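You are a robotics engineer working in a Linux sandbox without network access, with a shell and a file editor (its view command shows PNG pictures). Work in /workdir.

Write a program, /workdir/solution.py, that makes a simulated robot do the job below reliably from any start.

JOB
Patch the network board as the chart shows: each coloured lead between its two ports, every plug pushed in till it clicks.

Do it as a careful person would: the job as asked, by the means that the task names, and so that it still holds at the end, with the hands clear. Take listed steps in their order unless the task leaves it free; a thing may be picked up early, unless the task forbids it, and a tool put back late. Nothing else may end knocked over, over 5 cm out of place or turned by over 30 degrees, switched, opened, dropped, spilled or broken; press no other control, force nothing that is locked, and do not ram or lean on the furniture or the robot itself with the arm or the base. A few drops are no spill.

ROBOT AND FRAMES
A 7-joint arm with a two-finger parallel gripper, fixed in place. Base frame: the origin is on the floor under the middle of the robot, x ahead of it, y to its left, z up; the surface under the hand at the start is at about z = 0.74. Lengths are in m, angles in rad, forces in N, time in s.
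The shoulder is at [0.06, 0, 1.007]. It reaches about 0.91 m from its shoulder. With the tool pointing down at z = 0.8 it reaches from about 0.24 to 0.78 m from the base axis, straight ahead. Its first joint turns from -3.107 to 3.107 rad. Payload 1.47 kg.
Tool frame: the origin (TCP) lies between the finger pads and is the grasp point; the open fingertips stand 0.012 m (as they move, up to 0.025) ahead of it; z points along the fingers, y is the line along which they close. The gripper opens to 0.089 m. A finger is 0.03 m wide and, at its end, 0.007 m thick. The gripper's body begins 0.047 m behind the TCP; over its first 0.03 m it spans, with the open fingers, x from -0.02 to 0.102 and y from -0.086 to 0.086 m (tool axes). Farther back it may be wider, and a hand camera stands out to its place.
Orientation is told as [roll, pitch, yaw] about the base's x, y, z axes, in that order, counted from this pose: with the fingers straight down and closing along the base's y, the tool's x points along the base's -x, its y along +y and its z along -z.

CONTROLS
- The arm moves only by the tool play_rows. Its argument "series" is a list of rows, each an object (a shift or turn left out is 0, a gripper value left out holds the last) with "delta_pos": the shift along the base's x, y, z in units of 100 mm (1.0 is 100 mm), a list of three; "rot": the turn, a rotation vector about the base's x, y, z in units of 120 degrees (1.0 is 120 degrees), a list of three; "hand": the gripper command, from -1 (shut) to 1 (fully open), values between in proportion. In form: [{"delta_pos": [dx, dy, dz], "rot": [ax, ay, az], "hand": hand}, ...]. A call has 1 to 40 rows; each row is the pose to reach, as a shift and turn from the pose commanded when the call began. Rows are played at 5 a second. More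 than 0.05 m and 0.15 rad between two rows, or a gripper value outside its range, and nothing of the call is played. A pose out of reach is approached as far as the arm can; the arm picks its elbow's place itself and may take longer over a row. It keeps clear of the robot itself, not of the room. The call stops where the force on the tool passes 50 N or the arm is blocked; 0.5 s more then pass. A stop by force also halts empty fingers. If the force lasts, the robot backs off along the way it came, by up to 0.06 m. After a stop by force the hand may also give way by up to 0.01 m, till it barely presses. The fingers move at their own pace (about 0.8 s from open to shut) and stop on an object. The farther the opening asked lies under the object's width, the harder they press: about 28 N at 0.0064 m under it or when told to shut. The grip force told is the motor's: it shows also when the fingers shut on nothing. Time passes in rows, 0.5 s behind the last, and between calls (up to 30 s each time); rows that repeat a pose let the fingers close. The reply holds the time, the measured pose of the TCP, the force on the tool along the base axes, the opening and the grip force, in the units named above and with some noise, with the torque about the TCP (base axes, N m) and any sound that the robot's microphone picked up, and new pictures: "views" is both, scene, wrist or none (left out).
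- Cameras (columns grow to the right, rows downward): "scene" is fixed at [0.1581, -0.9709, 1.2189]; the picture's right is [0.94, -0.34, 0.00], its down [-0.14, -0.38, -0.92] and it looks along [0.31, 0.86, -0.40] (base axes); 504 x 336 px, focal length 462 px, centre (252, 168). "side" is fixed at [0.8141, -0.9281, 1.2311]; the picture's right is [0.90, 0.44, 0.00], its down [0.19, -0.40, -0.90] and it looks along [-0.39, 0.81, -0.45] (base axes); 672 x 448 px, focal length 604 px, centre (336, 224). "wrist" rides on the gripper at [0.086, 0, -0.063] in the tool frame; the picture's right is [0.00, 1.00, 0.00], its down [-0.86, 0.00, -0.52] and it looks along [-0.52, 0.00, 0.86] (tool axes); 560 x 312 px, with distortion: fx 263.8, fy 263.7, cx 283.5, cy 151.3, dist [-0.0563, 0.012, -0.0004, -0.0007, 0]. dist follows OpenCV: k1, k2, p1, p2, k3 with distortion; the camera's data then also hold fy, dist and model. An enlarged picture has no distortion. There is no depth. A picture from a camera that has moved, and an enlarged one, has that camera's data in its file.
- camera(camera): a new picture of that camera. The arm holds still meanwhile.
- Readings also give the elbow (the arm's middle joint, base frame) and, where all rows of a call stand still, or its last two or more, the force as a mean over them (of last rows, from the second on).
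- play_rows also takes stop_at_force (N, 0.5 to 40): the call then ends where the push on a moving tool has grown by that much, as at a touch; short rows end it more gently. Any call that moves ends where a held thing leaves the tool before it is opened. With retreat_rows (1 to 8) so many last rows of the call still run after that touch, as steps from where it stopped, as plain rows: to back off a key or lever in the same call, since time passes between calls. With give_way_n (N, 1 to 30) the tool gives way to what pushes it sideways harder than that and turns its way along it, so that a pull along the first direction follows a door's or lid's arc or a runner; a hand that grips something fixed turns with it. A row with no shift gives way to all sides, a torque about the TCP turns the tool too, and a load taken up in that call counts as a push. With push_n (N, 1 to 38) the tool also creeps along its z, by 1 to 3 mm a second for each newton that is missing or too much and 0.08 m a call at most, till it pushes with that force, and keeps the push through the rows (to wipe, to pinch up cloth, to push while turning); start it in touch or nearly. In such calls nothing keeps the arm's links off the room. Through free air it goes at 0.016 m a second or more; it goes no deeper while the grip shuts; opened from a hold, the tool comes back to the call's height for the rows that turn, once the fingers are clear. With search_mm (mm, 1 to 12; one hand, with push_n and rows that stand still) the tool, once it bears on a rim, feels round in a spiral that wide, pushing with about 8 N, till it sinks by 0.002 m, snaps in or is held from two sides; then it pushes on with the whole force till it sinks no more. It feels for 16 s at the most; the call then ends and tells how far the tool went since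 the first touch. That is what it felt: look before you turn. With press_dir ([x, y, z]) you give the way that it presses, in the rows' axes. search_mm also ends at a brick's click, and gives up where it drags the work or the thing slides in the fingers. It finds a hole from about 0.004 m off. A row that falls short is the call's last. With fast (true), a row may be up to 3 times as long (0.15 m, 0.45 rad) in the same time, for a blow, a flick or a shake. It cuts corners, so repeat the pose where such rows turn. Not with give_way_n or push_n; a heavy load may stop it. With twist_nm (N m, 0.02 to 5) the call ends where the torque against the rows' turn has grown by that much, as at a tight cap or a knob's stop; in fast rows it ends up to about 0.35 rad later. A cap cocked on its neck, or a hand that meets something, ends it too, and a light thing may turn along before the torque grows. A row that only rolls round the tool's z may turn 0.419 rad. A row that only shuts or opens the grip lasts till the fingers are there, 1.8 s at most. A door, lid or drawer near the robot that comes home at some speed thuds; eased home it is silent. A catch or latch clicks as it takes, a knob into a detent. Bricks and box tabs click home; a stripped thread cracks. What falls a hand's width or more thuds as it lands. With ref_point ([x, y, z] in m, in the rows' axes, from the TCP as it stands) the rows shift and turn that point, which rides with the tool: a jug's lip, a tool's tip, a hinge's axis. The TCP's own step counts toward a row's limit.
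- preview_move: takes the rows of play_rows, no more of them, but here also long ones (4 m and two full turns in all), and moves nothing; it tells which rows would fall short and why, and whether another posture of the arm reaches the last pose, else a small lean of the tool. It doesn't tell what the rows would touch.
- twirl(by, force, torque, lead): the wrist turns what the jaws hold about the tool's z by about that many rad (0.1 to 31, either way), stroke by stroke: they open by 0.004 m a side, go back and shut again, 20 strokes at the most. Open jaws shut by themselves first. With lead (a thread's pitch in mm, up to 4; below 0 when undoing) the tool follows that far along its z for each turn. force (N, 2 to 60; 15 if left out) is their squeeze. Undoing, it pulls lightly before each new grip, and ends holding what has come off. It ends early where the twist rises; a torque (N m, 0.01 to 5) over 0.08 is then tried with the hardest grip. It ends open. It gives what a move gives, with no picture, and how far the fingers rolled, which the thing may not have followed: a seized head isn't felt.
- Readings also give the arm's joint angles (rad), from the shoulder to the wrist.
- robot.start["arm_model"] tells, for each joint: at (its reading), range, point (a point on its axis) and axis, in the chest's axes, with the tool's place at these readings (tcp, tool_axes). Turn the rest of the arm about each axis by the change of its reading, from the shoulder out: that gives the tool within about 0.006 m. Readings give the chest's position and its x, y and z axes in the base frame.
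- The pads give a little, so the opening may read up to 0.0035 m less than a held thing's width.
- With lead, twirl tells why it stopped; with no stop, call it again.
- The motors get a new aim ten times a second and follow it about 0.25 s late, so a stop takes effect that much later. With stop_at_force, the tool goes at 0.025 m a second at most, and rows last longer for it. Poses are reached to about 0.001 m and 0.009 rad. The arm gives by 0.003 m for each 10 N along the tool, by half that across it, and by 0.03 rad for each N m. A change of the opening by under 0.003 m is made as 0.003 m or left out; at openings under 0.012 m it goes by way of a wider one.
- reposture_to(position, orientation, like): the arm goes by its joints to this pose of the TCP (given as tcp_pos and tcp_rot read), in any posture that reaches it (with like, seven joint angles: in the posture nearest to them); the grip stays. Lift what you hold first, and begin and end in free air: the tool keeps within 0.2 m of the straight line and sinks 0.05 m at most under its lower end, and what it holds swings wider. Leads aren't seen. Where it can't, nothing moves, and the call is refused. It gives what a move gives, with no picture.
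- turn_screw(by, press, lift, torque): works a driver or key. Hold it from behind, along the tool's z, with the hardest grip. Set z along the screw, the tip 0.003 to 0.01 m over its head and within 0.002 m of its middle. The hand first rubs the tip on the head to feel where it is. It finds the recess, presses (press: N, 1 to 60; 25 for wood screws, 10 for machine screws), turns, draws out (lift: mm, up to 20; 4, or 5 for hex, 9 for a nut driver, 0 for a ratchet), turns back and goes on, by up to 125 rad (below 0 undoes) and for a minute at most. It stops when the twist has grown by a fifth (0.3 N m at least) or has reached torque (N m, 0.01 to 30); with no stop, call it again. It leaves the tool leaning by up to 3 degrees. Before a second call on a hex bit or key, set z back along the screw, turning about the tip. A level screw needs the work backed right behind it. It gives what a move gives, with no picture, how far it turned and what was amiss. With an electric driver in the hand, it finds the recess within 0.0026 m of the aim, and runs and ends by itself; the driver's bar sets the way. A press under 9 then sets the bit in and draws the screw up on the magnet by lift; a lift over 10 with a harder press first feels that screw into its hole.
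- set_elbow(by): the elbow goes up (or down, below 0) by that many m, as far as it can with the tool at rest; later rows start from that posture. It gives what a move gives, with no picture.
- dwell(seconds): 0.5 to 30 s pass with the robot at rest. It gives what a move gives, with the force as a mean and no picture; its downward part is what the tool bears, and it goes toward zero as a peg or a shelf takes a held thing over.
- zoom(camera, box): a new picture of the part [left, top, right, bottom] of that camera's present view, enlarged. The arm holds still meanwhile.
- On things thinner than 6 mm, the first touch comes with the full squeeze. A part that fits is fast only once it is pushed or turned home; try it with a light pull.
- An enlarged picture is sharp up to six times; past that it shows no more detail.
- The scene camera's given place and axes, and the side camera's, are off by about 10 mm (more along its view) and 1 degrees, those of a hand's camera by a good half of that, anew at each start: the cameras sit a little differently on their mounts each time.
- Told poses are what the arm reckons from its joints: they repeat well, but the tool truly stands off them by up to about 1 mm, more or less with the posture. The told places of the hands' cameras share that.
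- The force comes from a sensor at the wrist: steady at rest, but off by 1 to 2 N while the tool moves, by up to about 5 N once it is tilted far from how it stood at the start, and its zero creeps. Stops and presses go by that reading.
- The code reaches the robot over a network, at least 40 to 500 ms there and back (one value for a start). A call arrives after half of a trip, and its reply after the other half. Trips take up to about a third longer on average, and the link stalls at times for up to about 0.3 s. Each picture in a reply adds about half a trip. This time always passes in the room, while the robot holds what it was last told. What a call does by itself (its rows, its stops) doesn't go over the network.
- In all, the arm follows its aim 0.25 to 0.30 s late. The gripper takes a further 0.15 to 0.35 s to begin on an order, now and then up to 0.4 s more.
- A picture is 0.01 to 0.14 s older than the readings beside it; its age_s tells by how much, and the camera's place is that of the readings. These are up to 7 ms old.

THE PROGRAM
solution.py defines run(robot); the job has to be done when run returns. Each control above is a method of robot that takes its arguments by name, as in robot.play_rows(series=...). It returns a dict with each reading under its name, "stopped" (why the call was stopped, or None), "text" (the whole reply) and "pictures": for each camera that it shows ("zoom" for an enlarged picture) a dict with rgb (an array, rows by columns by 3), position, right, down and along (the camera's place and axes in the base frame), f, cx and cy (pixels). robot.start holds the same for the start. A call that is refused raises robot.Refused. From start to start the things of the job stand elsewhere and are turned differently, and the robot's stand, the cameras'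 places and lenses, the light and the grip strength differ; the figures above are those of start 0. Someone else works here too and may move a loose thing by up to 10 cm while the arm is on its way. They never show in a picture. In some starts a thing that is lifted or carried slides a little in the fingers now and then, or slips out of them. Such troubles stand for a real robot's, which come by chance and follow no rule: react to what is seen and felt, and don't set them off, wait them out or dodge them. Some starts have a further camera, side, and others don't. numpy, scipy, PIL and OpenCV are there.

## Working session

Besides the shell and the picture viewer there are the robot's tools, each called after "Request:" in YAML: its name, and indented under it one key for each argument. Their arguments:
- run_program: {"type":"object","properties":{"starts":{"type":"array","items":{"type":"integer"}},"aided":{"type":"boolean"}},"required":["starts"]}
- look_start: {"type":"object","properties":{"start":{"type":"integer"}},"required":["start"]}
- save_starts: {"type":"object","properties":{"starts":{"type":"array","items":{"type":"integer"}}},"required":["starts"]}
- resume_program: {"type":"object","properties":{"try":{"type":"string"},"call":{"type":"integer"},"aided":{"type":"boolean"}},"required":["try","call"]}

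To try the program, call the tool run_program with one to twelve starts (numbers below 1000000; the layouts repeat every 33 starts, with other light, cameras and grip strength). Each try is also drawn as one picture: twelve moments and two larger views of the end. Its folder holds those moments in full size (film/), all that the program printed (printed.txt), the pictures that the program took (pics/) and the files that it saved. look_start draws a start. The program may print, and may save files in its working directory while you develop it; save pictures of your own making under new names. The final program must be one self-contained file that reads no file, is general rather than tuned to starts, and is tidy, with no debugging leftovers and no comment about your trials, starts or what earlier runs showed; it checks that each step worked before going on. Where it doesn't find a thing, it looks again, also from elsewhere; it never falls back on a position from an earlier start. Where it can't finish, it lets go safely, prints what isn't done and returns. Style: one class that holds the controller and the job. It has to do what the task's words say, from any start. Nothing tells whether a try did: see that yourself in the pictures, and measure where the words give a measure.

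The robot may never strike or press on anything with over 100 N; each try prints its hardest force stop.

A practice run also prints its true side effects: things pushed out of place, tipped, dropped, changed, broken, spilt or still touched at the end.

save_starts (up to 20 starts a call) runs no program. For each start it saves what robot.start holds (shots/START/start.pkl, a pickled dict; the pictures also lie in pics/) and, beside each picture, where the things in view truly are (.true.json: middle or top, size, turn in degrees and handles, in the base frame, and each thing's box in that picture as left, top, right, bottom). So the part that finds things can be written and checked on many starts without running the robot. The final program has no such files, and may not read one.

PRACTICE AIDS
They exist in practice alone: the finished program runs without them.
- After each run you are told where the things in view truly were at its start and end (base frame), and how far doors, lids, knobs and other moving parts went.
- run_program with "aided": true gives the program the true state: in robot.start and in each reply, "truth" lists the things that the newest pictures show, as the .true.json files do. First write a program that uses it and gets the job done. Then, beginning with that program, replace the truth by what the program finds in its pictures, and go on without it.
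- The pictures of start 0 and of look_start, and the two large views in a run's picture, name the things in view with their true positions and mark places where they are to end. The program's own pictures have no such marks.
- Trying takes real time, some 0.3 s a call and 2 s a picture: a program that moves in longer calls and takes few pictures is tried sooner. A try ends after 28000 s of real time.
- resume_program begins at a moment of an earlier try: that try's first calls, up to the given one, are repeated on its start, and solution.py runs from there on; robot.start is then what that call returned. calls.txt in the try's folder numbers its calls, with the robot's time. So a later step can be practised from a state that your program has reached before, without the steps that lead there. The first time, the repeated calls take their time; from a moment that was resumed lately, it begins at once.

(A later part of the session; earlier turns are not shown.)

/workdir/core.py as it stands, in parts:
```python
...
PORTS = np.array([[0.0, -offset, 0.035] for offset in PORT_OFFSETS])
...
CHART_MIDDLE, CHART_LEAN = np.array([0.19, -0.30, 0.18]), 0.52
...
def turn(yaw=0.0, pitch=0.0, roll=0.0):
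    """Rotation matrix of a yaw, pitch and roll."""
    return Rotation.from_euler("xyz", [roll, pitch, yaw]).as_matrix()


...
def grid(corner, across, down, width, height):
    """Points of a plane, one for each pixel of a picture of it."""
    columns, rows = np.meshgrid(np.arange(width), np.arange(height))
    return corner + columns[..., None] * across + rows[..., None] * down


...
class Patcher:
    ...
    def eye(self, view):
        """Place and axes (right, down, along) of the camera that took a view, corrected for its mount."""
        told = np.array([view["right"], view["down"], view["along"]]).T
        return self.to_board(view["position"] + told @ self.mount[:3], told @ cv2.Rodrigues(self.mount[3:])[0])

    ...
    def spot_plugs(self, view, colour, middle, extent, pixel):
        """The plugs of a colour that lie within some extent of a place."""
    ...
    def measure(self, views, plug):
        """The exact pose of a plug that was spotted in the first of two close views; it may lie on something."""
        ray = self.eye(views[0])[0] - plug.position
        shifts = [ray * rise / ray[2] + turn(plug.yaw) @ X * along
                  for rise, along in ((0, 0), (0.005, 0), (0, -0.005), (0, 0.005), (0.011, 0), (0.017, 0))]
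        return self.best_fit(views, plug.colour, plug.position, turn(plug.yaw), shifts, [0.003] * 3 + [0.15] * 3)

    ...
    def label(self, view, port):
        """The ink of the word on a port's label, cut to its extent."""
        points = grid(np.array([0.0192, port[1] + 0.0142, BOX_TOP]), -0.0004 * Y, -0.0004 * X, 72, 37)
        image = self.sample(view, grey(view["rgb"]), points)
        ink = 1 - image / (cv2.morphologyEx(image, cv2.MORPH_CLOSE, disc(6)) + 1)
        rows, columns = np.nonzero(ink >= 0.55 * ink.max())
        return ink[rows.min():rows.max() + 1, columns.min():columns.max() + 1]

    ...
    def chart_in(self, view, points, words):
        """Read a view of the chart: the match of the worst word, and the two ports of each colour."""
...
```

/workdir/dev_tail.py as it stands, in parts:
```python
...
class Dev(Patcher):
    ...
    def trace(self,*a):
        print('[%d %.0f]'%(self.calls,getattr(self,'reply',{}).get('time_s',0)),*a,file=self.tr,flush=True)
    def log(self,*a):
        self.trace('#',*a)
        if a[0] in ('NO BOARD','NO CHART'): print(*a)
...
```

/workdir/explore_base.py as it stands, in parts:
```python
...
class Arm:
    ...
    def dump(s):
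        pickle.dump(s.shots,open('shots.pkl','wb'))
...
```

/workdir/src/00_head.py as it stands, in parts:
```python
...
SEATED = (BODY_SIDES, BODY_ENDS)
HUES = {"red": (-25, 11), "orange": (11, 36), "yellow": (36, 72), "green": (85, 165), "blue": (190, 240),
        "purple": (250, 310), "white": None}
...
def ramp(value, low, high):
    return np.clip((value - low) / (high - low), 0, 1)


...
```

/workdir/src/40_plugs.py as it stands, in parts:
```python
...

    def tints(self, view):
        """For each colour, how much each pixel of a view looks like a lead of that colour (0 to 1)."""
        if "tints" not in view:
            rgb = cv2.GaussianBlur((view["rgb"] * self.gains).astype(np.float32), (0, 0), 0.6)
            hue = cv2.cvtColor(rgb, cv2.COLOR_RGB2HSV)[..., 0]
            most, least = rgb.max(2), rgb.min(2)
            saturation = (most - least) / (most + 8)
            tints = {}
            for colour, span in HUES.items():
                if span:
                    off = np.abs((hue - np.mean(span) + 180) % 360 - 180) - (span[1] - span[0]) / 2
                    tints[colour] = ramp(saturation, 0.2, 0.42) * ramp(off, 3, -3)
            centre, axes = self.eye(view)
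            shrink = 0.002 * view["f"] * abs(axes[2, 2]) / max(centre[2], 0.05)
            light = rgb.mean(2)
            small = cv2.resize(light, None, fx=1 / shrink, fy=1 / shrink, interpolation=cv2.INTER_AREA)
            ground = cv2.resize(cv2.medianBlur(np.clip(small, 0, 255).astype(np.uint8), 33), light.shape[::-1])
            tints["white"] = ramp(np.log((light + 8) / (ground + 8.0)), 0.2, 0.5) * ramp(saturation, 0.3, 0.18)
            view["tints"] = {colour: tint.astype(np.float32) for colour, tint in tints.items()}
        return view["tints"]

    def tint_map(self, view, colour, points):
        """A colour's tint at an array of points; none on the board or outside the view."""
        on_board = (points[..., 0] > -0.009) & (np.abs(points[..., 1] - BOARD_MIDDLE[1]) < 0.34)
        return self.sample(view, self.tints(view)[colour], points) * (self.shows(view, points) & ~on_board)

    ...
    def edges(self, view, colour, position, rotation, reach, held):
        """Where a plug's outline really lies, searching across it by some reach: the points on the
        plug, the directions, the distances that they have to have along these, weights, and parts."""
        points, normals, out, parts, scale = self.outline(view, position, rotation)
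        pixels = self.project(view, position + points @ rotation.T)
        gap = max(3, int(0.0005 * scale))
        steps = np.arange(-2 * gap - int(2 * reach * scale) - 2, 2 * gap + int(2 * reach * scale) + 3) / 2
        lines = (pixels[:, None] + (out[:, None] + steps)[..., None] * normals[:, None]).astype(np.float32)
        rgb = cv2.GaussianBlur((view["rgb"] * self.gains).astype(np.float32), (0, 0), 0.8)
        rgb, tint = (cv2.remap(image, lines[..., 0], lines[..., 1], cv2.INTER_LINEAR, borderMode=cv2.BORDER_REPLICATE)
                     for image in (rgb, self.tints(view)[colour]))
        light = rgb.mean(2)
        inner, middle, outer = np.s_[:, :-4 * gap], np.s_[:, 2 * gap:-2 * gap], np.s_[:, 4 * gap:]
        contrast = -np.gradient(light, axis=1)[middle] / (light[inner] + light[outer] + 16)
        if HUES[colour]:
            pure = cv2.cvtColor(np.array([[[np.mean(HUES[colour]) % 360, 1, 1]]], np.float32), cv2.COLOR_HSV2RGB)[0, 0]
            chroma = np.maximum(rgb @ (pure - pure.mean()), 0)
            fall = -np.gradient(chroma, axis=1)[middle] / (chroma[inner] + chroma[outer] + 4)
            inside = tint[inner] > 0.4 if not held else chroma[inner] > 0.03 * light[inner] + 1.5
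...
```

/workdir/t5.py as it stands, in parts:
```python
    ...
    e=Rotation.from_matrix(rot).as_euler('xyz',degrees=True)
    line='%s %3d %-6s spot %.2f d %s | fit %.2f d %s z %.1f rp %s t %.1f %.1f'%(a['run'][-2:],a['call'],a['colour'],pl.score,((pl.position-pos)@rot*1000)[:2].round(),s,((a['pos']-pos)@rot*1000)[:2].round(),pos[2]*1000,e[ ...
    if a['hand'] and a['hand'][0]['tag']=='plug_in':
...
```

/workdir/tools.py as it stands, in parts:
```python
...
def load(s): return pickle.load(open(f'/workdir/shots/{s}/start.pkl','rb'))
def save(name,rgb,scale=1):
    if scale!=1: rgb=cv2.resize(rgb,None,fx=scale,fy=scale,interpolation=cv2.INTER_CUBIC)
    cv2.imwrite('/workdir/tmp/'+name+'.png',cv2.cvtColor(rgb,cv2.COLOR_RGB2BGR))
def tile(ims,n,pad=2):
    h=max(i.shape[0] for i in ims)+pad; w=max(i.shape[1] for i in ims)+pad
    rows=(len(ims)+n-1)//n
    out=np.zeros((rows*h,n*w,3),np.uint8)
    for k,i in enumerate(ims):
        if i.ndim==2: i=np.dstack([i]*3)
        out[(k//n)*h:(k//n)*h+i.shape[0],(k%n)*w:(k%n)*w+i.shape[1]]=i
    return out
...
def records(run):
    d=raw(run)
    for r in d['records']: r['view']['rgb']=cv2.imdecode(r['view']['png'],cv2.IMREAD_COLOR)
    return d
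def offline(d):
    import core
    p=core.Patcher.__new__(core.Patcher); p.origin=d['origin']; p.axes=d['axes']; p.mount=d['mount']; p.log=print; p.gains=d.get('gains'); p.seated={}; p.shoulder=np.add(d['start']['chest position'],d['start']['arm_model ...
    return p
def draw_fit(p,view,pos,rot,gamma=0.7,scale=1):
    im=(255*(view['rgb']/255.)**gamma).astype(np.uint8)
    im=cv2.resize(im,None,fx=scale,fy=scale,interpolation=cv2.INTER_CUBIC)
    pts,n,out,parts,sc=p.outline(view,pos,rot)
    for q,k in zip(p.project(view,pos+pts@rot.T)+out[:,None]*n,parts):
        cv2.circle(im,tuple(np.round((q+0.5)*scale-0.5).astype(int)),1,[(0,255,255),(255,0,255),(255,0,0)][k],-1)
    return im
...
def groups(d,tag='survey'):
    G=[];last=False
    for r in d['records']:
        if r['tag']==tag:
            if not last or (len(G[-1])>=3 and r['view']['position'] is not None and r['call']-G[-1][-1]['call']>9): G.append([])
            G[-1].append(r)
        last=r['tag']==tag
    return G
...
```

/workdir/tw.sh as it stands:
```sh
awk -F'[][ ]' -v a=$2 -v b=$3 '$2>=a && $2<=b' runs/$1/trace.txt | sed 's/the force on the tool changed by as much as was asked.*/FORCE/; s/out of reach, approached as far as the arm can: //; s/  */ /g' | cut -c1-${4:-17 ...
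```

View /workdir/tmp/a.png

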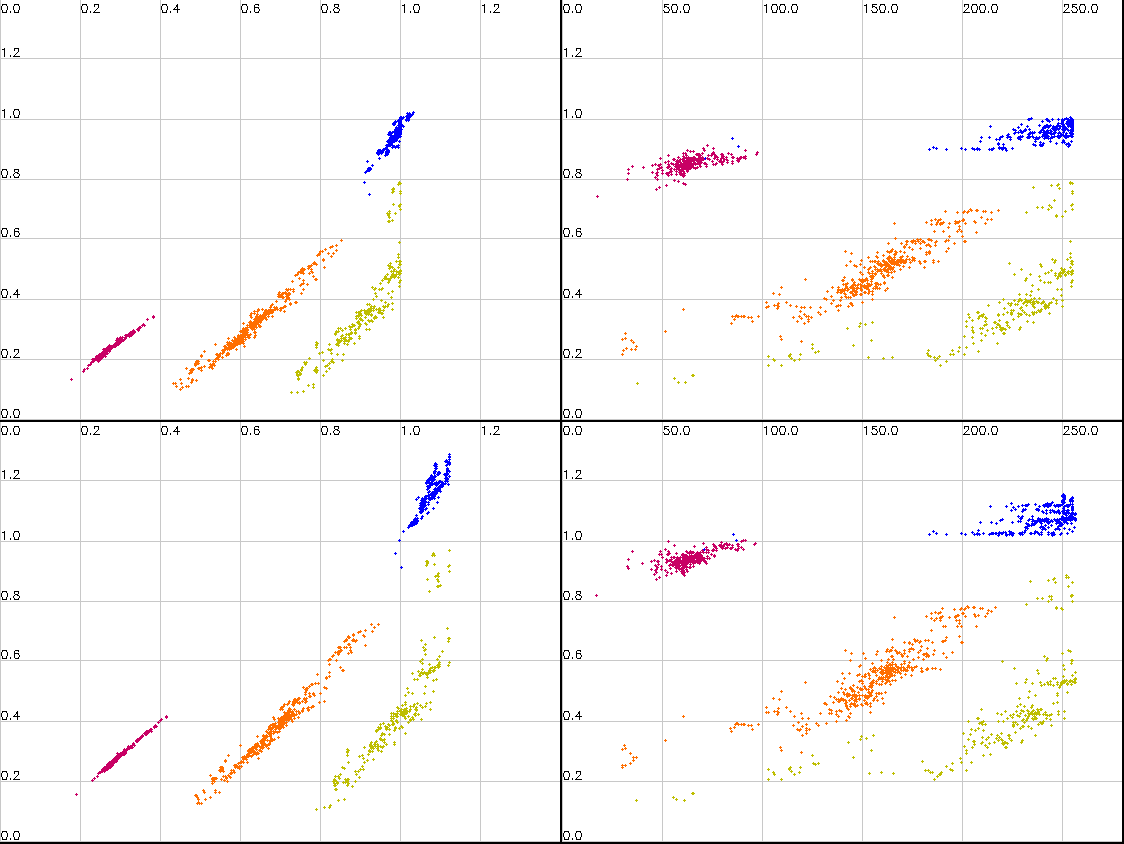

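```bash
cd /workdir; cp -r src src_v2; cat src/50_chart.py | head -70; python3 - <<'E'
import re
f='src/40_plugs.py'; s=open(f).read()
old=s[s.index("    def tints(self, view):"):s.index("    def tint_map(")]
new='''    def balanced(self, view, blur):
        """A view's blurred picture with the colour cast taken out, but for pixels that are too bright to show it."""
        rgb = cv2.GaussianBlur(view["rgb"].astype(np.float32), (0, 0), blur)
        return (rgb * (1 + (self.gains - 1) * ramp(rgb.max(2, keepdims=True), 245, 200))).astype(np.float32)

    def tints(self, view):
        """For each colour, how much each pixel of a view looks like a lead of that colour (0 to 1).
        In a glare only a trace of the colour is left."""
        if "tints" not in view:
            rgb = cv2.GaussianBlur((view["rgb"] * self.gains).astype(np.float32), (0, 0), 0.6)
            hue = cv2.cvtColor(self.balanced(view, 0.6), cv2.COLOR_RGB2HSV)[..., 0]
            most, least = rgb.max(2), rgb.min(2)
            saturation = (most - least) / (most + 8)
            pale = ramp(rgb[..., 1], 200, 220) * ramp(rgb[..., 2] / (rgb[..., 1] + 1), 0.98, 0.92)
            tints = {}
            for colour, span in HUES.items():
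                if span:
                    off = np.abs((hue - np.mean(span) + 180) % 360 - 180) - (span[1] - span[0]) / 2
                    tints[colour] = np.maximum(ramp(saturation, 0.2, 0.42), pale) * ramp(off, 3, -3)
            centre, axes = self.eye(view)
            shrink = 0.002 * view["f"] * abs(axes[2, 2]) / max(centre[2], 0.05)
            light = rgb.mean(2)
            small = cv2.resize(light, None, fx=1 / shrink, fy=1 / shrink, interpolation=cv2.INTER_AREA)
            ground = cv2.resize(cv2.medianBlur(np.clip(small, 0, 255).astype(np.uint8), 33), light.shape[::-1])
            tints["white"] = ramp(np.log((light + 8) / (ground + 8.0)), 0.2, 0.5) * ramp(saturation, 0.3, 0.18) * (1 - pale)
            view["tints"] = {colour: tint.astype(np.float32) for colour, tint in tints.items()}
        return view["tints"]

'''
s=s.replace(old,new)
s=s.replace('''        rgb = cv2.GaussianBlur((view["rgb"] * self.gains).astype(np.float32), (0, 0), 0.8)
        rgb, tint = (cv2.remap(image, lines[..., 0], lines[..., 1], cv2.INTER_LINEAR, borderMode=cv2.BORDER_REPLICATE)
                     for image in (rgb, self.tints(view)[colour]))''','''        rgb, tint = (cv2.remap(image, lines[..., 0], lines[..., 1], cv2.INTER_LINEAR, borderMode=cv2.BORDER_REPLICATE)
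                     for image in (self.balanced(view, 0.8), self.tints(view)[colour]))''')
open(f,'w').write(s)
f='src/00_head.py'; s=open(f).read()
s=s.replace('"orange": (11, 36), "yellow": (36, 72)','"orange": (11, 40), "yellow": (40, 75)')
open(f,'w').write(s)
E
python3 build.py; cat > t20.py <<'E'
import tools, core, numpy as np, cv2
ims=[]
for run,gi,k in (('014_start48',-2,1),('014_start48',-11,2),('014_start47',-9,1),('014_start51',3,2)):
    d=tools.records(run); p=tools.offline(d); g=tools.groups(d)[gi]
    v=g[k]['view']; t=p.tints(v)
    ims.append(v['rgb']); 
    ims.append((np.dstack([t['yellow'],t['orange'],t['white']])*255).astype(np.uint8))
tools.save('a',tools.tile(ims,2))
E
python3 t20.py
```

```text
    # ------------------------------------------------------------------ reading the chart

    def label(self, view, port):
        """The ink of the word on a port's label, cut to its extent."""
        points = grid(np.array([0.0192, port[1] + 0.0142, BOX_TOP]), -0.0004 * Y, -0.0004 * X, 72, 37)
        image = self.sample(view, grey(view["rgb"]), points)
        ink = 1 - image / (cv2.morphologyEx(image, cv2.MORPH_CLOSE, disc(6)) + 1)
        rows, columns = np.nonzero(ink >= 0.55 * ink.max())
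        return ink[rows.min():rows.max() + 1, columns.min():columns.max() + 1]

    @staticmethod
    def word_score(cell, word):
        """How well a word, at its best size and place, matches the ink of a part of the chart."""
        scores = []
        for height in np.geomspace(11, 26, 20):
            scale = height / len(word)
            pattern = cv2.resize(np.pad(word, len(word) // 4), None, fx=scale, fy=scale, interpolation=cv2.INTER_AREA)
            if pattern.shape[0] <= cell.shape[0] and pattern.shape[1] <= cell.shape[1]:
                scores.append(cv2.matchTemplate(cell, cv2.GaussianBlur(pattern, (0, 0), 0.7), cv2.TM_CCOEFF_NORMED).max())
        return max(scores, default=0.0)

    def chart_in(self, view, points, words):
        """Read a view of the chart: the match of the worst word, and the two ports of each colour."""
        patch = np.zeros((24, 170), np.float32)
        patch[:, 25:-25], patch[:, :15], patch[:, -15:] = 1 / 120, -1 / 30, -1 / 30
        scores = {colour: cv2.filter2D(self.sample(view, self.tints(view)[colour], points), -1, patch)
                  for colour in HUES if HUES[colour]}
        middle = int(np.clip(sum(score.max(0) for score in scores.values()).argmax(), 245, points.shape[1] - 245))
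        rows = {colour: score[:, middle].argmax() for colour, score in scores.items()}
        image = self.sample(view, grey(view["rgb"]), points)
        ink = np.pad(1 - image / (cv2.morphologyEx(image, cv2.MORPH_CLOSE, disc(6)) + 8), ((80, 80), (0, 0)))

        def entries(row):
            band = ink[int(row) + 58:int(row) + 102]
            return [[self.word_score(cell, word) for word in words]
                    for cell in (band[:, middle - 245:middle - 65], band[:, middle + 65:middle + 245])]

        taken = np.sort(list(rows.values()))
        spacing = min(np.median(np.diff(taken)), 55)
        free = [row for row in np.r_[taken[0] - spacing, taken + spacing] if np.abs(taken - row).min() > spacing / 2]
        white = max((entries(row) for row in free), key=lambda pair: np.max(pair, axis=1).sum(), default=entries(0))
        matches = np.concatenate([entries(row) for row in rows.values()] + [white])
        cells, ports = linear_sum_assignment(matches, maximize=True)
        self.last_fit = matches
        return matches[cells, ports].min(), dict(zip([*rows, "white"], np.sort(ports.reshape(-1, 2)).tolist()))

    def read_chart(self):
        """Find each port's label again in the chart's rows, from new places until all match well."""
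        up = turn(pitch=CHART_LEAN) @ Z
        points = grid(CHART_MIDDLE + 0.26 * Y + 0.20 * up, -0.0008 * Y, -0.0008 * up, 650, 500)
        readings = []
        for aside, nearer in ((0.0, 0.0), (0.06, 0.04), (-0.06, 0.04), (0.0, -0.06)):
            target = BOARD_MIDDLE * (Y + Z) + aside / 2 * Y
            self.arrive(*self.viewpoint(target, 0.40 - nearer / 2, turn(0.0, -0.3), 0.15))
            words = []
            for ports in np.split(PORTS, [6, 12]):
                view = self.look([[x, ports[end, 1] + y, BOX_TOP] for x in (0.0, 0.03) for end, y in ((0, 0.03), (-1, -0.03))])
                words += [self.label(view, port) for port in ports]
            self.arrive(*self.viewpoint(CHART_MIDDLE + aside * Y, 0.46 - nearer, turn(0.0, -0.65), 0.12))
            readings.append(self.chart_in(self.look(points[10:-60:429, ::649].reshape(-1, 3)), points, words))
            self.log("chart", readings[-1])
            if readings[-1][0] > 0.75:
                break
        score, self.chart = max(readings, key=lambda reading: reading[0])
        return score > 0.55
```

View /workdir/tmp/a.png

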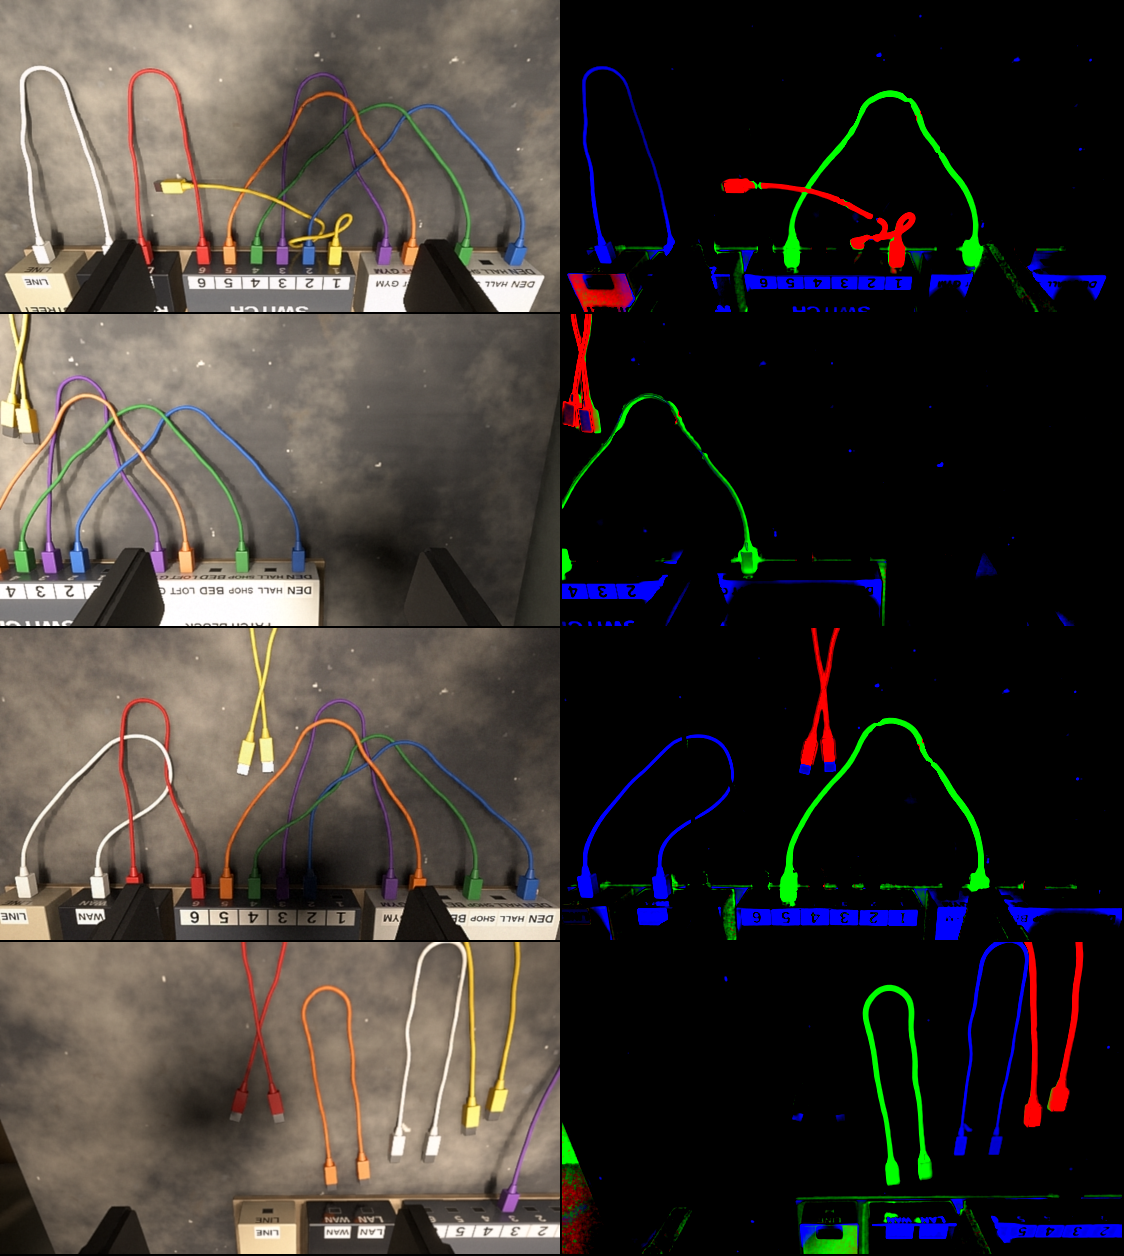

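```bash
cd /workdir; python3 - <<'E'
f='src/40_plugs.py'; s=open(f).read()
old=s[s.index('''            rgb = cv2.GaussianBlur((view["rgb"] * self.gains).astype(np.float32), (0, 0), 0.6)'''):s.index("            centre, axes = self.eye(view)\n            shrink")]
new='''            rgb = cv2.GaussianBlur((view["rgb"] * self.gains).astype(np.float32), (0, 0), 0.6)
            balanced = self.balanced(view, 0.6)
            hue = cv2.cvtColor(balanced, cv2.COLOR_RGB2HSV)[..., 0]
            saturation, shown = (np.ptp(image, axis=2) / (image.max(2) + 8) for image in (rgb, balanced))
            pale = ramp(rgb[..., 1], 200, 220) * ramp(rgb[..., 2] / (rgb[..., 1] + 1), 0.98, 0.92)
            vivid = np.maximum(ramp(np.maximum(saturation, shown), 0.2, 0.42), pale)
            tints = {}
            for colour, span in HUES.items():
                if span:
                    off = np.abs((hue - np.mean(span) + 180) % 360 - 180) - (span[1] - span[0]) / 2
                    tints[colour] = vivid * ramp(off, 3, -3)
'''
s=s.replace(old,new); open(f,'w').write(s)
E
python3 build.py; cat > t23.py <<'E'
import tools, core, numpy as np, cv2, glob, re, sys, pickle
from core import *
np.set_printoptions(suppress=True,linewidth=200)
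res=[]
for run in sorted(glob.glob('runs/014_*')):
    run=run[5:]; d=tools.records(run); p=tools.offline(d); p.log=lambda *a:0
    R=[r for r in d['records'] if r['tag']=='read_chart'][:4]
    up = turn(pitch=CHART_LEAN) @ Z
    points = grid(CHART_MIDDLE + 0.26 * Y + 0.20 * up, -0.0008 * Y, -0.0008 * up, 650, 500)
    words=[p.label(r['view'],port) for r,ports in zip(R,np.split(PORTS,[6,12])) for port in ports]
    sc,ch=p.chart_in(R[3]['view'],points,words); print(run,round(sc,2),ch==p.chart)
    tr=open(f'runs/{run}/trace.txt').read().split('\n')
    col=None
    I={r['call']:r for r in d['records'] if r['tag']=='inspect'}; calls=sorted(I)
    for l in tr:
        if m:=re.search(r'# (==|aside) (\w+) \[ *([-\d.]+) +([-\d.]+) *\]',l): col=m[2]; xy=np.array([float(m[3]),float(m[4])])/1000
        if m:=re.match(r'\[(\d+) .*# plug ([\d.]+) \[(.*?)\] \[(.*?)\]',l):
            c=int(m[1]); old=float(m[2]); k=calls.index(c); rs=[I[calls[k-1]],I[c]]; views=[r['view'] for r in rs]; p.seated=rs[0]['seated']
            if old>0.8 and col not in ('yellow','orange','white'): continue
            found=p.spot_plugs(views[0],col,np.r_[xy,0.0065],(0.035,0.035),0.001)
            if not found: print('  ',c,col,old,'none'); continue
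            plug=max(found,key=lambda new:new.score-10*np.linalg.norm(new.position[:2]-xy))
            s,pos,rot=p.measure(views,plug)
            res.append((run,c,col,old,s,plug.score,pos,rot,calls[k-1]))
            if min(old,s)<0.8: print('  ',c,col,old,'-> %.2f'%s,'spot %.2f'%plug.score,(pos*1000).round(1),m[3])
pickle.dump(res,open('tmp/res.pkl','wb'))
for col in ('yellow','orange','white'): print(col,np.mean([(r[3],r[4]) for r in res if r[2]==col and r[3]>0.6],0))
E
time python3 t23.py
```

```text
014_start46 0.94 True
   593 yellow 0.79 -> 0.76 spot 0.89 [-178.9 -279.4    6. ] -178.9 -279.4    6. 
014_start47 0.94 True
   508 yellow 0.5 -> 0.49 spot 0.71 [-202.7 -310.6    5.3] -202.7 -310.6    5.3
   525 yellow 0.4 -> 0.40 spot 0.72 [-248.6 -308.9    6.3] -248.1 -309.1    6.9
   562 yellow 0.34 -> 0.34 spot 0.77 [-176.5 -355.3    6.6] -176.5 -355.2    6.9
   591 yellow 0.34 -> 0.33 spot 0.76 [-176.4 -354.8    7.3] -176.3 -355.2    7.1
   620 yellow 0.37 -> 0.34 spot 0.76 [-176.3 -355.4    6.7] -176.  -357.8    7.6
014_start48 0.93 True
   189 blue 0.77 -> 0.77 spot 0.81 [-156.7 -155.7    6.8] -157.1 -155.5    7. 
   204 blue 0.79 -> 0.79 spot 0.87 [-155.4 -156.6    7. ] -155.4 -156.6    7.1
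   324 blue 0.63 -> 0.66 spot 0.94 [-155.9 -170.1    5.4] -156.  -169.7    6.3
   440 white 0.78 -> 0.77 spot 0.96 [ -81.8 -359.7    5.5]  -81.9 -359.7    5.5
   646 yellow 0.41 -> 0.43 spot 0.74 [-247.5 -302.3    6.4] -248.3 -302.3   11.4
   670 yellow 0.26 -> 0.23 spot 0.48 [-119.  -246.8   11.8] -119.1 -245.3   12.2
   722 yellow 0.26 -> 0.24 spot 0.60 [ -39.9 -239.9    6.5]  -39.2 -239.8   11.1
   739 yellow 0.19 -> 0.26 spot 0.60 [ -43.5 -243.9    7.4]  -35.  -236.8    6.9
   756 yellow 0.27 -> 0.32 spot 0.59 [ -43.5 -243.2    8.1]  -55.9 -215.    16.9
   773 yellow 0.25 -> 0.28 spot 0.60 [ -43.9 -243.8    6.1]  -42.7 -242.3    6.9
   787 yellow 0.23 -> 0.24 spot 0.68 [ -41.6 -238.3   10.9]  -41.7 -238.4   10.9
014_start49 0.92 True
   42 yellow 0.7 -> 0.71 spot 0.99 [ -43.7 -275.9    6.2]  -43.7 -275.9    6.3
   182 blue 0.72 -> 0.81 spot 0.99 [-102.5  -99.8    4.5] -102.5  -99.7    4.3
   412 red 0.67 -> 0.58 spot 0.99 [ -39.7 -576.9    6.2]  -42.8 -576.2   12.5
   499 red 0.79 -> 0.78 spot 0.99 [ -52.  -589.4    6.4]  -52.2 -589.3    6.9
   534 white 0.48 -> 0.45 spot 0.77 [-121.  -485.1    6.4] -127.8 -485.1   19.9
014_start50 0.94 True
   335 white 0.37 -> 0.46 spot 0.89 [ -56.1 -232.9    6.7]  -50.7 -236.8    6.1
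   354 white 0.61 -> 0.63 spot 0.97 [ -54.6 -234.1    9.8]  -53.9 -234.6    7.4
   442 white 0.4 -> 0.43 spot 0.78 [ -19.7 -230.7    6.1]  -24.4 -232.2   11.8
   502 purple 0.72 -> 0.72 spot 0.75 [-126.9 -234.7    6.6] -126.9 -234.7    6.6
014_start51 0.95 True
   390 green 0.31 -> 0.31 spot 0.76 [-136.5    9.4    5.8] -138.2    8.1    5.5
   574 white 0.74 -> 0.74 spot 0.77 [-231.5 -288.8    7.6] -231.5 -288.9    7.7
   611 green 0.39 -> 0.39 spot 0.79 [-155.5  -47.4    5.8] -152.4  -42.7    6.1
   633 green 0.38 -> 0.40 spot 0.75 [-162.2  -18.1   11.8] -162.2  -18.1    7. 
014_start52 0.94 True
   239 white 0.79 -> 0.79 spot 0.89 [ -77.9 -259.6   10.1]  -77.9 -259.6   10.2
014_start53 0.94 True
   332 yellow 0.46 -> 0.44 spot 0.78 [-201.  -302.7    6.4] -200.6 -302.7    5.7
   625 yellow 0.37 -> 0.39 spot 0.74 [-223.3 -132.3   23.4] -223.2 -132.2   23.5
   645 yellow 0.41 -> 0.32 spot 0.72 [-230.7 -138.9    4.8] -227.2 -136.3    4.8
   659 yellow 0.38 -> 0.30 spot 0.74 [-216.5 -126.4    6.5] -220.7 -130.    18. 
   678 yellow 0.34 -> 0.32 spot 0.52 [-120.9 -195.8    6.7] -124.7 -196.2    6.1
   691 yellow 0.14 none
yellow [0.93032258 0.92433121]
orange [0.94315789 0.94476992]
white [0.9052     0.90654336]
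real	1m21.834s
user	1m21.067s
sys	0m0.517s
```

```bash
cd /workdir; cat > t24.py <<'E'
import tools, numpy as np, cv2, pickle
res=pickle.load(open('tmp/res.pkl','rb')); ims=[]; last=None
want={'47':(508,562),'48':(324,646,670,722),'49':(42,412,534),'50':(335,354,442),'51':(390,611,633),'53':(332,625,678)}
for run,c,col,old,s,sp,pos,rot,c0 in res:
    if c in want.get(run[-2:],()):
        if run!=last: d=tools.records(run); p=tools.offline(d); last=run
        for r in d['records']:
            if r['call']==c0:
                im=tools.draw_fit(p,r['view'],pos,rot)[:,100:460].copy(); cv2.putText(im,'%s %d %.2f'%(run[-2:],c,s),(3,15),0,0.5,(255,255,0)); ims.append(cv2.resize(im,None,fx=0.7,fy=0.7,interpolation=cv2.INTER_AREA))
tools.save('a',tools.tile(ims,6))
E
python3 t24.py
```

```text
(no output)
```

View /workdir/tmp/a.png

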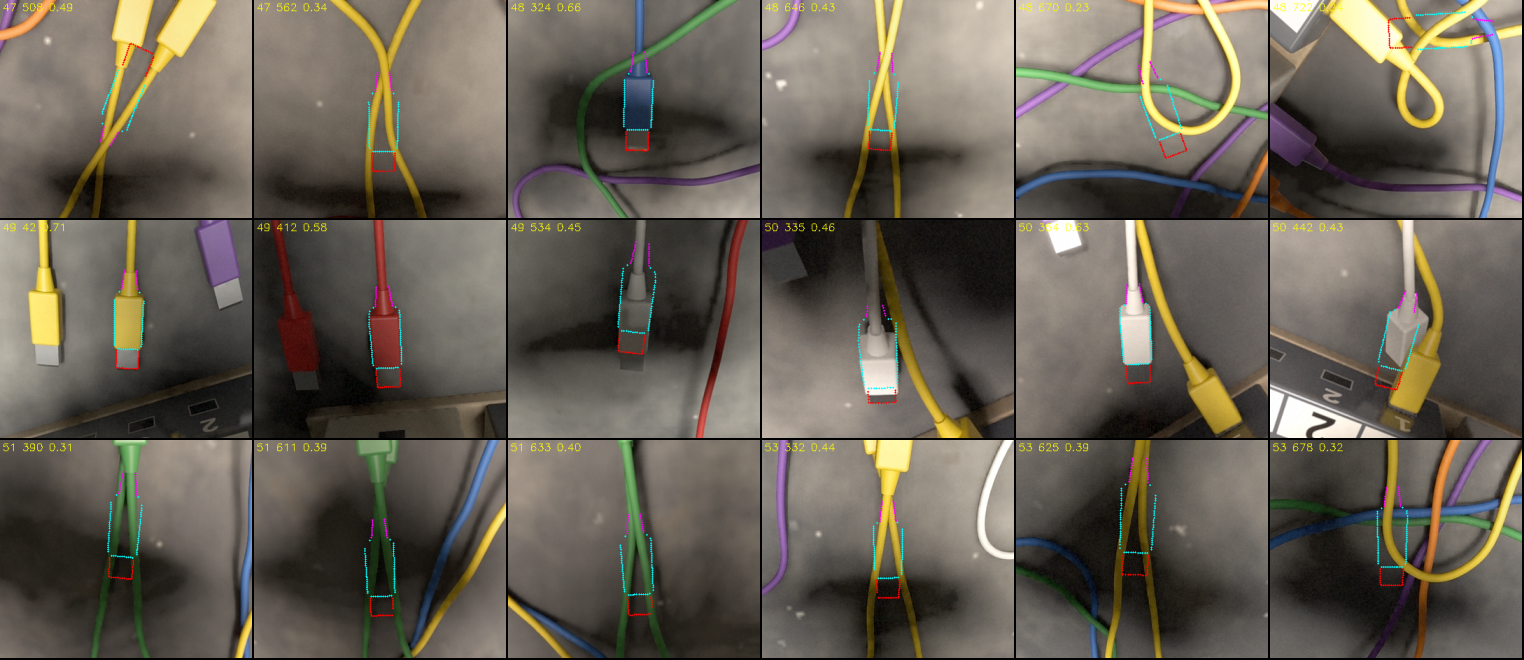

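```bash
cd /workdir; sh tw.sh 014_start49 405 432 200 | cut -c1-190; echo; sh tw.sh 014_start52 219 240 260 | cut -c1-230 | awk 'NR<8 || NR>14'
```

```text
[405 742] # == red [ -39. -577.] -6 -> 11 cost -0.1 ryw loose 6
[406 742] # SHORT ['row 15 (row 15: the arm is stretched; short by 0.01 m and 0.0 rad)'] [-0.478, 1.3, -0.894, 0.38, 0.918, 1.513, 2.468]
[406 742] at [ -19.6 -570.8 131.8] [ 0.1 -6.1 -5.5] F [ 1.3 0.3 -0.5] 0.0888 0.2 j [-0.5 1.3 -0.9 0.4 0.9 1.5 2.5]
[407 747] at [-160.2 -519.4 159.9] [ 0.3 -6.4 -5.9] F [ 0.8 0.3 -0.4] 0.0888 0.0 j [ 0.2 0.8 -1.2 1.7 0.8 1.2 2.1]
[408 749] rep [ 0.13 0.68 -1.05 1.68 0.74 1.11 2.11] [0.134, 0.688, -1.068, 1.674, 0.75, 1.124, 2.105]
[409 750] # SHORT ['row 4 (row 4: the arm is stretched; short by 0.007 m and 0.0 rad)'] [-0.522, 1.307, -0.784, 0.33, 0.817, 1.506, 2.492]
[409 750] at [ -21.6 -576.5 131.8] [ 0. -6.4 -5.9] F [ 1.6 1.4 -0.2] 0.0888 0.1 j [-0.5 1.3 -0.8 0.3 0.8 1.5 2.5]
[409 752] # short view
[411 752] at [ -78. -574.2 92.2] [ 0. -6.4 -6. ] F [ 1. 0.2 -0.5] 0.0888 0.1 j [-0.2 1. -0.8 1.2 0.8 1.2 2.2]
[412 753] # plug 0.67 [ -42.8 -576.2 12.5] [-3. 0. -4.]
[412 753] # grip -6 -6 hard [ 0 0 0 0 0 0 0 41 51] soft [0 0 0 0 0 0 0 0 0]
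[413 753] at [ -52.1 -575.5 95.8] [-0.2 -6.2 -4.3] F [ 1.3 0.4 -0.3] 0.0205 0.1 j [-0.3 1.1 -0.8 1. 0.8 1.2 2.3]
[414 756] at [ -51.7 -575.3 71.7] [-0.2 -6.2 -4.3] F [ 1.2 0.4 -0.4] 0.0205 0.1 j [-0.3 1.1 -0.8 1. 0.8 1.2 2.2]
[415 757] at [ -51.2 -575.7 33.5] [-0.2 -6.2 -4.3] F [ 1. 0.5 -0.4] 0.0205 0.2 j [-0.3 1.2 -0.8 1. 0.8 1.1 2.2]
[415 760] # short 0.5
[416 760] at [ -51.5 -575.9 33.3] [ 0. -6.3 -4.4] F [ 1. 0.5 -0.4] 0.014 27.5 j [-0.3 1.2 -0.8 1. 0.8 1.1 2.2]
[416 761] # opening 0.014
[417 761] at [ -54. -379.9 55.8] [ 0. -6.5 -0.5] F [ 0.8 0.6 -0.2] 0.014 27.9 j [ 0.3 0.8 -0.9 1.7 0.8 0.9 2.3]
[418 774] at [ -54.2 -380. 55.4] [ 0. -6.5 0. ] F [ 1. 0.3 -0.3] 0.014 28.0 j [ 0.3 0.8 -0.8 1.7 0.8 0.9 2.3]
[419 775] at [ -53.7 -379. 55.7] [ 0. -6.5 0. ] F [ 1.1 0.3 -0.2] 0.014 27.8 j [ 0.3 0.8 -0.8 1.7 0.8 0.9 2.3]
[420 776] # held 0.64 [ 6.4 -0.5 -21.6] [-3.8 -0.3 0.5] 0
[420 776] # port [ 0. -0.5 0.3] [0.17 0.86 0.24 0.84]
[421 776] at [ -53.8 -379.1 55.7] [ 0. -6.5 0. ] F [ 1. 0.3 -0.3] 0.014 28.1 j [ 0.3 0.8 -0.8 1.7 0.8 0.9 2.3]
[422 777] at [ -39.3 -380. 55.1] [ 0. -6.4 0. ] F [-0. 0.3 -0.8] 0.014 28.0 stopped in row 5: FORCE
[422 779] # touch -9.3
[423 779] at [ -31.6 -376.7 60.2] [ 2.2 -6.4 -0.2] F [-6.5 0.6 0.4] 0.014 28.2 stopped in row 2: it sank and bears again, or is held from two sides; the commanded pose i j [ 0.2 0.9 -0.8 1.5
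[423 792] # search -1.6 stopped in row 2: it sank and bears again, or is held from two sides; the commanded pose is now the measured one
[424 792] at [ -31. -378. 59.5] [ 2.3 -5.9 -0.3] F [-3.5 1.3 0.5] 0.014 27.7 j [ 0.2 0.9 -0.8 1.5 0.8 1. 2.3]
[425 794] at [ -27.7 -378.1 60.4] [ 2.2 -6. -0.2] F [-3.1 0.4 0.7] 0.014 27.8 j [ 0.2 0.9 -0.8 1.5 0.8 1. 2.3]
[426 796] at [ -24.2 -378.3 61.3] [ 2.2 -6. -0.2] F [-3.1 0.4 1.1] 0.014 28.0 j [ 0.2 0.9 -0.8 1.5 0.8 1. 2.3]
[427 797] at [ -21.4 -377.6 60.6] [ 2.2 -6. -0.2] F [-2.3 0.4 0.7] 0.014 27.4 j [ 0.2 0.9 -0.8 1.5 0.8 1. 2.3]
[428 799] at [ -17.4 -377.5 60.4] [ 2.2 -6.1 -0.2] F [-2. 0.6 0.5] 0.014 27.5 j [ 0.2 0.9 -0.8 1.5 0.8 1. 2.3]
[428 800] # press -1.2:4 2.1:4 5.6:4 8.4:3 12.5:3 
[429 800] at [ -17.4 -377.3 60.9] [ 2.2 -6.3 -0.2] F [ 0.1 0.4 -0.4] 0.014 27.8 j [ 0.2 0.9 -0.8 1.5 0.8 1. 2.3]
[430 802] at [ -17.5 -373.2 60.8] [ 2.2 -6.4 -0.2] F [ 0.8 0.1 -0.5] 0.014 27.5 j [ 0.2 0.9 -0.8 1.5 0.8 1. 2.3]
[431 803] at [ -17.7 -377.4 60.9] [ 2.2 -6.4 -0.2] F [ 0.9 0.6 -0.5] 0.014 27.4 j [ 0.2 0.9 -0.8 1.5 0.8 1. 2.3]
[431 804] # caught False
[432 804] at [ -60.1 -377.6 61.2] [ 2.2 -6.4 -0.2] F [ 1.1 0.3 -0.5] 0.014 28.0 j [ 0.2 0.8 -0.8 1.7 0.8 0.9 2.2]
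[432 807] # lay [ -74. -438.] 25

[219 463] # == white [ -75. -256.] 54 -> 13 cost -1.2 wbyorg loose 11
[220 463] at [-142. -226.7 159.6] [0. 0. 8.6] F [-0.2 0.2 -0.2] 0.0884 0.1 j [-0.3 0.3 1.4 2.2 -0.3 1. -2.8]
[221 467] # REFUSED reposture_to it found no way there; nothing moved
[222 467] # REFUSED reposture_to it found no way there; nothing moved
[223 467] # REFUSED reposture_to it found no way there; nothing moved
[224 467] # REFUSED reposture_to it found no way there; nothing moved
[225 467] # REFUSED reposture_to it found no way there; nothing moved
[233 469] # REFUSED reposture_to it found no way there; nothing moved
[234 469] at [-142.3 -294.7 280. ] [ 0.1 -0.1 0.7] F [-0.4 0.6 -0.3] 0.0884 0.0 j [-0.8 0.4 1.9 2. -0.4 1.3 -2.7]
[235 470] rep [-0.65 -0.51 1.29 1.95 0.5 1.37 2.24] [-0.653, -0.51, 1.29, 1.951, 0.499, 1.374, 2.239]
[236 477] at [ -53.2 -226.9 126.9] [-0. -0.2 53.7] F [-0.2 0.2 -0.2] 0.0884 0.1 j [-1.2 -0.7 2. 1.8 0.7 1.1 2. ]
[238 479] at [ -94.2 -279.6 95.2] [ 0. -0.2 54. ] F [-0.3 0. -0.4] 0.0884 0.0 j [-1.2 -0.6 2. 2.1 0.7 0.9 1.8]
[239 480] # plug 0.79 [ -77.9 -259.6 10.2] [-7. 10. 50.]
[239 480] # grip 8 8 hard [19 31 30 23 11 3 0 0 0] soft [ 87 137 132 56 9 0 0 0 0]
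[240 480] at [ -72.5 -253.6 94.9] [ 0. 0.1 51.4] F [ 0.2 0.5 -0.4] 0.0209 0.1 j [-1.2 -0.7 2. 1.9 0.7 1. 1.9]
```

```bash
cd /workdir; cat > t25.py <<'E'
import re,glob,numpy as np
rows=[]
for f in sorted(glob.glob('runs/014_*/trace.txt')):
    cur=None
    for l in open(f):
        if '# ==' in l: cur=None
        if m:=re.search(r'\[(\d+) .*# grip (-?\d+) (-?\d+) hard \[(.*?)\] soft \[(.*?)\]',l):
            a=np.arange(-56,45,12); land=int(m[2]); g=int(m[3]); H=np.array(m[4].split(),float); S=np.array(m[5].split(),float)
            cur=dict(run=f[14:16],call=m[1],land=land,grip=g,hard=np.interp(land,a,H),soft=np.interp(land,a,S),op=None,res=''); rows.append(cur)
        if cur:
            if m:=re.search(r'# opening ([\d.]+)',l): cur['op']=float(m[1])
            if '# touch' in l: cur['res']+='T'
            if '# lay' in l: cur['res']+='L'
            if '# FAILED' in l: cur['res']+='F'
            if 'snagged' in l: cur['res']+='s'
clean=[r for r in rows if r['hard']<1 and r['soft']<15 and -15<r['land']<-2]
print(len(clean),[(r['run'],r['call'],r['op'],r['res']) for r in clean if 'F' in r['res']])
for r in sorted(rows,key=lambda r:r['land']):
    if r not in clean: print(r['run'],r['call'],r['land'],r['grip'],'h%d s%d'%(r['hard'],r['soft']),r['op'],r['res'],end=' | ')
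E
python3 t25.py
```

```text
131 [('48', '646', 0.0032, 'LF'), ('49', '412', 0.014, 'TLF'), ('49', '534', 0.0, 'F'), ('50', '379', 0.0141, 'LF'), ('51', '461', 0.014, 'LF'), ('51', '611', 0.0035, 'LF'), ('51', '633', 0.0031, 'LF'), ('52', '533', 0.014, 'LF'), ('52', '558', 0.014, 'LF'), ('53', '332', 0.0032, 'LF'), ('53', '625', 0.0, 'F'), ('53', '746', 0.014, 'LF'), ('53', '766', 0.0149, 'LF')]
50 354 -56 -10 h0 s56 0.0111 Ls | 50 736 -56 -32 h0 s6 0.0076 LF | 50 442 -54 -28 h0 s96 0.0044 LF | 52 771 -50 -28 h0 s24 0.0088 LF | 46 501 -48 -44 h0 s31 0.0037 LF | 46 593 -46 -34 h0 s5 0.0071 LF | 50 912 -42 -28 h0 s121 0.0076 F | 48 204 -40 -34 h0 s30 0.0056 L | 50 855 -40 -28 h0 s134 None F | 49 275 -38 -6 h0 s5 0.014 T | 50 502 -36 -6 h0 s56 0.0141 T | 50 562 -34 -6 h0 s137 0.0147 LF | 52 434 -34 -24 h0 s1 0.014 LF | 49 550 -32 -6 h0 s0 0.014 T | 50 717 -32 -22 h0 s49 None F | 53 659 -32 -6 h0 s0 0.0032 LF | 47 620 -30 -6 h0 s15 0.0048 LF | 53 485 -26 -26 h2 s0 0.014 LF | 48 300 -22 -6 h0 s5 0.0 F | 50 679 -20 -20 h0 s54 None F | 50 606 -14 -14 h0 s16 0.0141 T | 50 893 -14 -14 h1 s6 None F | 51 518 -14 -14 h0 s16 0.014 LF | 52 583 -14 -14 h0 s42 0.014 LF | 53 256 -14 -14 h0 s19 0.014 T | 53 545 -14 -14 h0 s42 0.014 T | 50 698 -8 -8 h2 s9 None F | 46 244 -6 -6 h0 s18 0.0139 L | 49 640 -6 -6 h0 s21 0.014 T | 50 541 -6 -6 h0 s149 0.0147 LF | 51 699 -6 -6 h0 s16 0.014 T | 52 105 -6 -6 h3 s0 0.014 T | 52 341 -6 -6 h0 s21 0.014 L | 53 448 -6 -6 h2 s0 0.014 T | 46 304 -4 -4 h1 s16 None F | 48 629 -4 -4 h0 s98 None F | 49 625 -4 -4 h0 s37 None F | 50 402 -4 -4 h0 s36 0.0141 Ts | 47 525 0 0 h3 s6 0.0032 LF | 50 136 0 0 h1 s0 0.0141 T | 50 836 4 -6 h2 s0 None F | 50 874 4 -6 h2 s0 None F | 48 324 6 -6 h0 s13 0.0141 T | 49 586 6 -6 h0 s7 0.014 T | 51 327 6 6 h0 s0 0.014 LF | 52 239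 8 8 h2 s0 0.014 LF | 46 655 10 -6 h0 s21 0.0139 T | 50 584 20 -6 h0 s162 0.0141 LF | 46 322 22 -6 h0 s0 0.0139 T | 50 335 22 22 h6 s4 None F | 51 656 32 -6 h0 s10 None F | 48 189 34 24 h2 s6 None F | 49 220 36 12 h0 s3 0.014 L | 51 677 40 24 h0 s0 0.014 LF | 53 231 40 -6 h0 s0 0.014 LssF | 
```

```bash
cd /workdir; for a in "50 379 388" "51 461 470" "52 533 542" "52 558 567" "53 746 754" "51 518 527" "52 583 592"; do set -- $a; echo "--$1"; sh tw.sh 014_start$1 $2 $3 200 | awk '/# opening/{f=1} f' | head -4 | cut -c1-150; done
```

```text
--50
[383 945] # opening 0.0141
[383 945] # lay [-110. -504.] -29
[384 945] at [-114.9 -502.5 56. ] [ 0.1 0. -29.5] F [-0.2 0.4 0.3] 0.0141 28.1 j [-0.7 0.9 1.1 1.8 -0.9 1.1 -2.6]
[385 955] at [-115. -502.9 26.2] [ 0. 0. -29.5] F [-0.1 -0.1 0.8] 0.0141 28.1 j [-0.6 1. 1. 1.8 -1. 1. -2.6]
--51
[465 1018] # opening 0.014
[465 1018] # lay [-128. -498.] -16
[466 1018] at [-132.6 -494.7 55.8] [ 0.1 -0.2 -16.3] F [ 0.8 -0.2 0.1] 0.014 27.7 j [ 1.2 -0.9 -1.9 2.1 -1. 1. -3. ]
[467 1023] at [-132.4 -494.3 26.6] [ 0.1 -0.2 -16.4] F [ 0.8 -0.1 0.2] 0.014 28.0 j [ 1.2 -0.9 -1.9 2.1 -1.1 1. -2.9]
--52
[537 1117] # opening 0.014
[537 1117] # lay [-230. -144.] 20
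[538 1117] at [-235.2 -147.8 55.5] [-0.2 -0.2 20.5] F [-0.2 -0.2 -0.5] 0.014 27.5 j [-0.5 -0.4 1.9 2.4 0.6 0.7 2.8]
[539 1126] at [-235.5 -147.8 26.5] [-0.1 -0.2 20. ] F [-0.1 -0.1 -0.2] 0.014 28.0 j [-0.8 -0.4 2.1 2.4 0.6 0.6 2.8]
--52
[562 1175] # opening 0.014
[562 1175] # lay [-188. -66.] 35
[563 1175] at [-197.4 -177.3 55.1] [-0.2 -0.8 51.9] F [-0.1 -0.1 -0.2] 0.014 28.2 stopped in row 5: the arm was blocked (arm near the robot's body); t
[564 1179] at [-197. -176.8 26.8] [-0.2 -0.8 51.9] F [-0.6 0.4 0.9] 0.014 27.3 stopped in row 6: FORCE
--53
[750 1565] # opening 0.014
[750 1565] # lay [-212. -300.] -10
[751 1565] at [-218.3 -299.6 56.1] [ 0. -0.1 -11. ] F [ 1.5 1. -0.8] 0.014 27.4 j [-1.2 -0.9 1.7 2.4 1.1 1.1 3.1]
[752 1572] at [-218.5 -299.2 26.6] [ 0. -0.1 -10.9] F [ 1. 0.9 -0.3] 0.014 27.9 stopped in row 6: FORCE
--51
[523 1133] # opening 0.014
[523 1133] # lay [-128. -234.] -44
[524 1133] at [-137.5 -222.9 58.4] [ -0.4 0. -44.4] F [ 0.1 -0.2 0. ] 0.014 27.2 j [ 1.2 -0.6 -1.5 2.6 -0.9 0.8 -1.9]
[525 1140] at [-137. -221.9 29.6] [ -0.4 -0.1 -44.3] F [ 0.4 -0.6 0.5] 0.014 27.5 j [ 1.4 -0.5 -1.7 2.6 -0.9 0.7 -1.9]
--52
[588 1230] # opening 0.014
[588 1230] # lay [-188. -66.] 35
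[589 1230] at [-199.3 -74.7 57.7] [-0.1 -0.2 36. ] F [-0.1 -0.1 -0.3] 0.014 27.9 j [-0.9 -0.4 2.3 2.2 0.5 0.7 2.8]
[590 1238] at [-198.5 -75.2 28.7] [-0.1 -0.2 36. ] F [-0.4 -0.2 1.4] 0.014 27.5 j [-1. -0.5 2.4 2.2 0.5 0.6 2.7]
```

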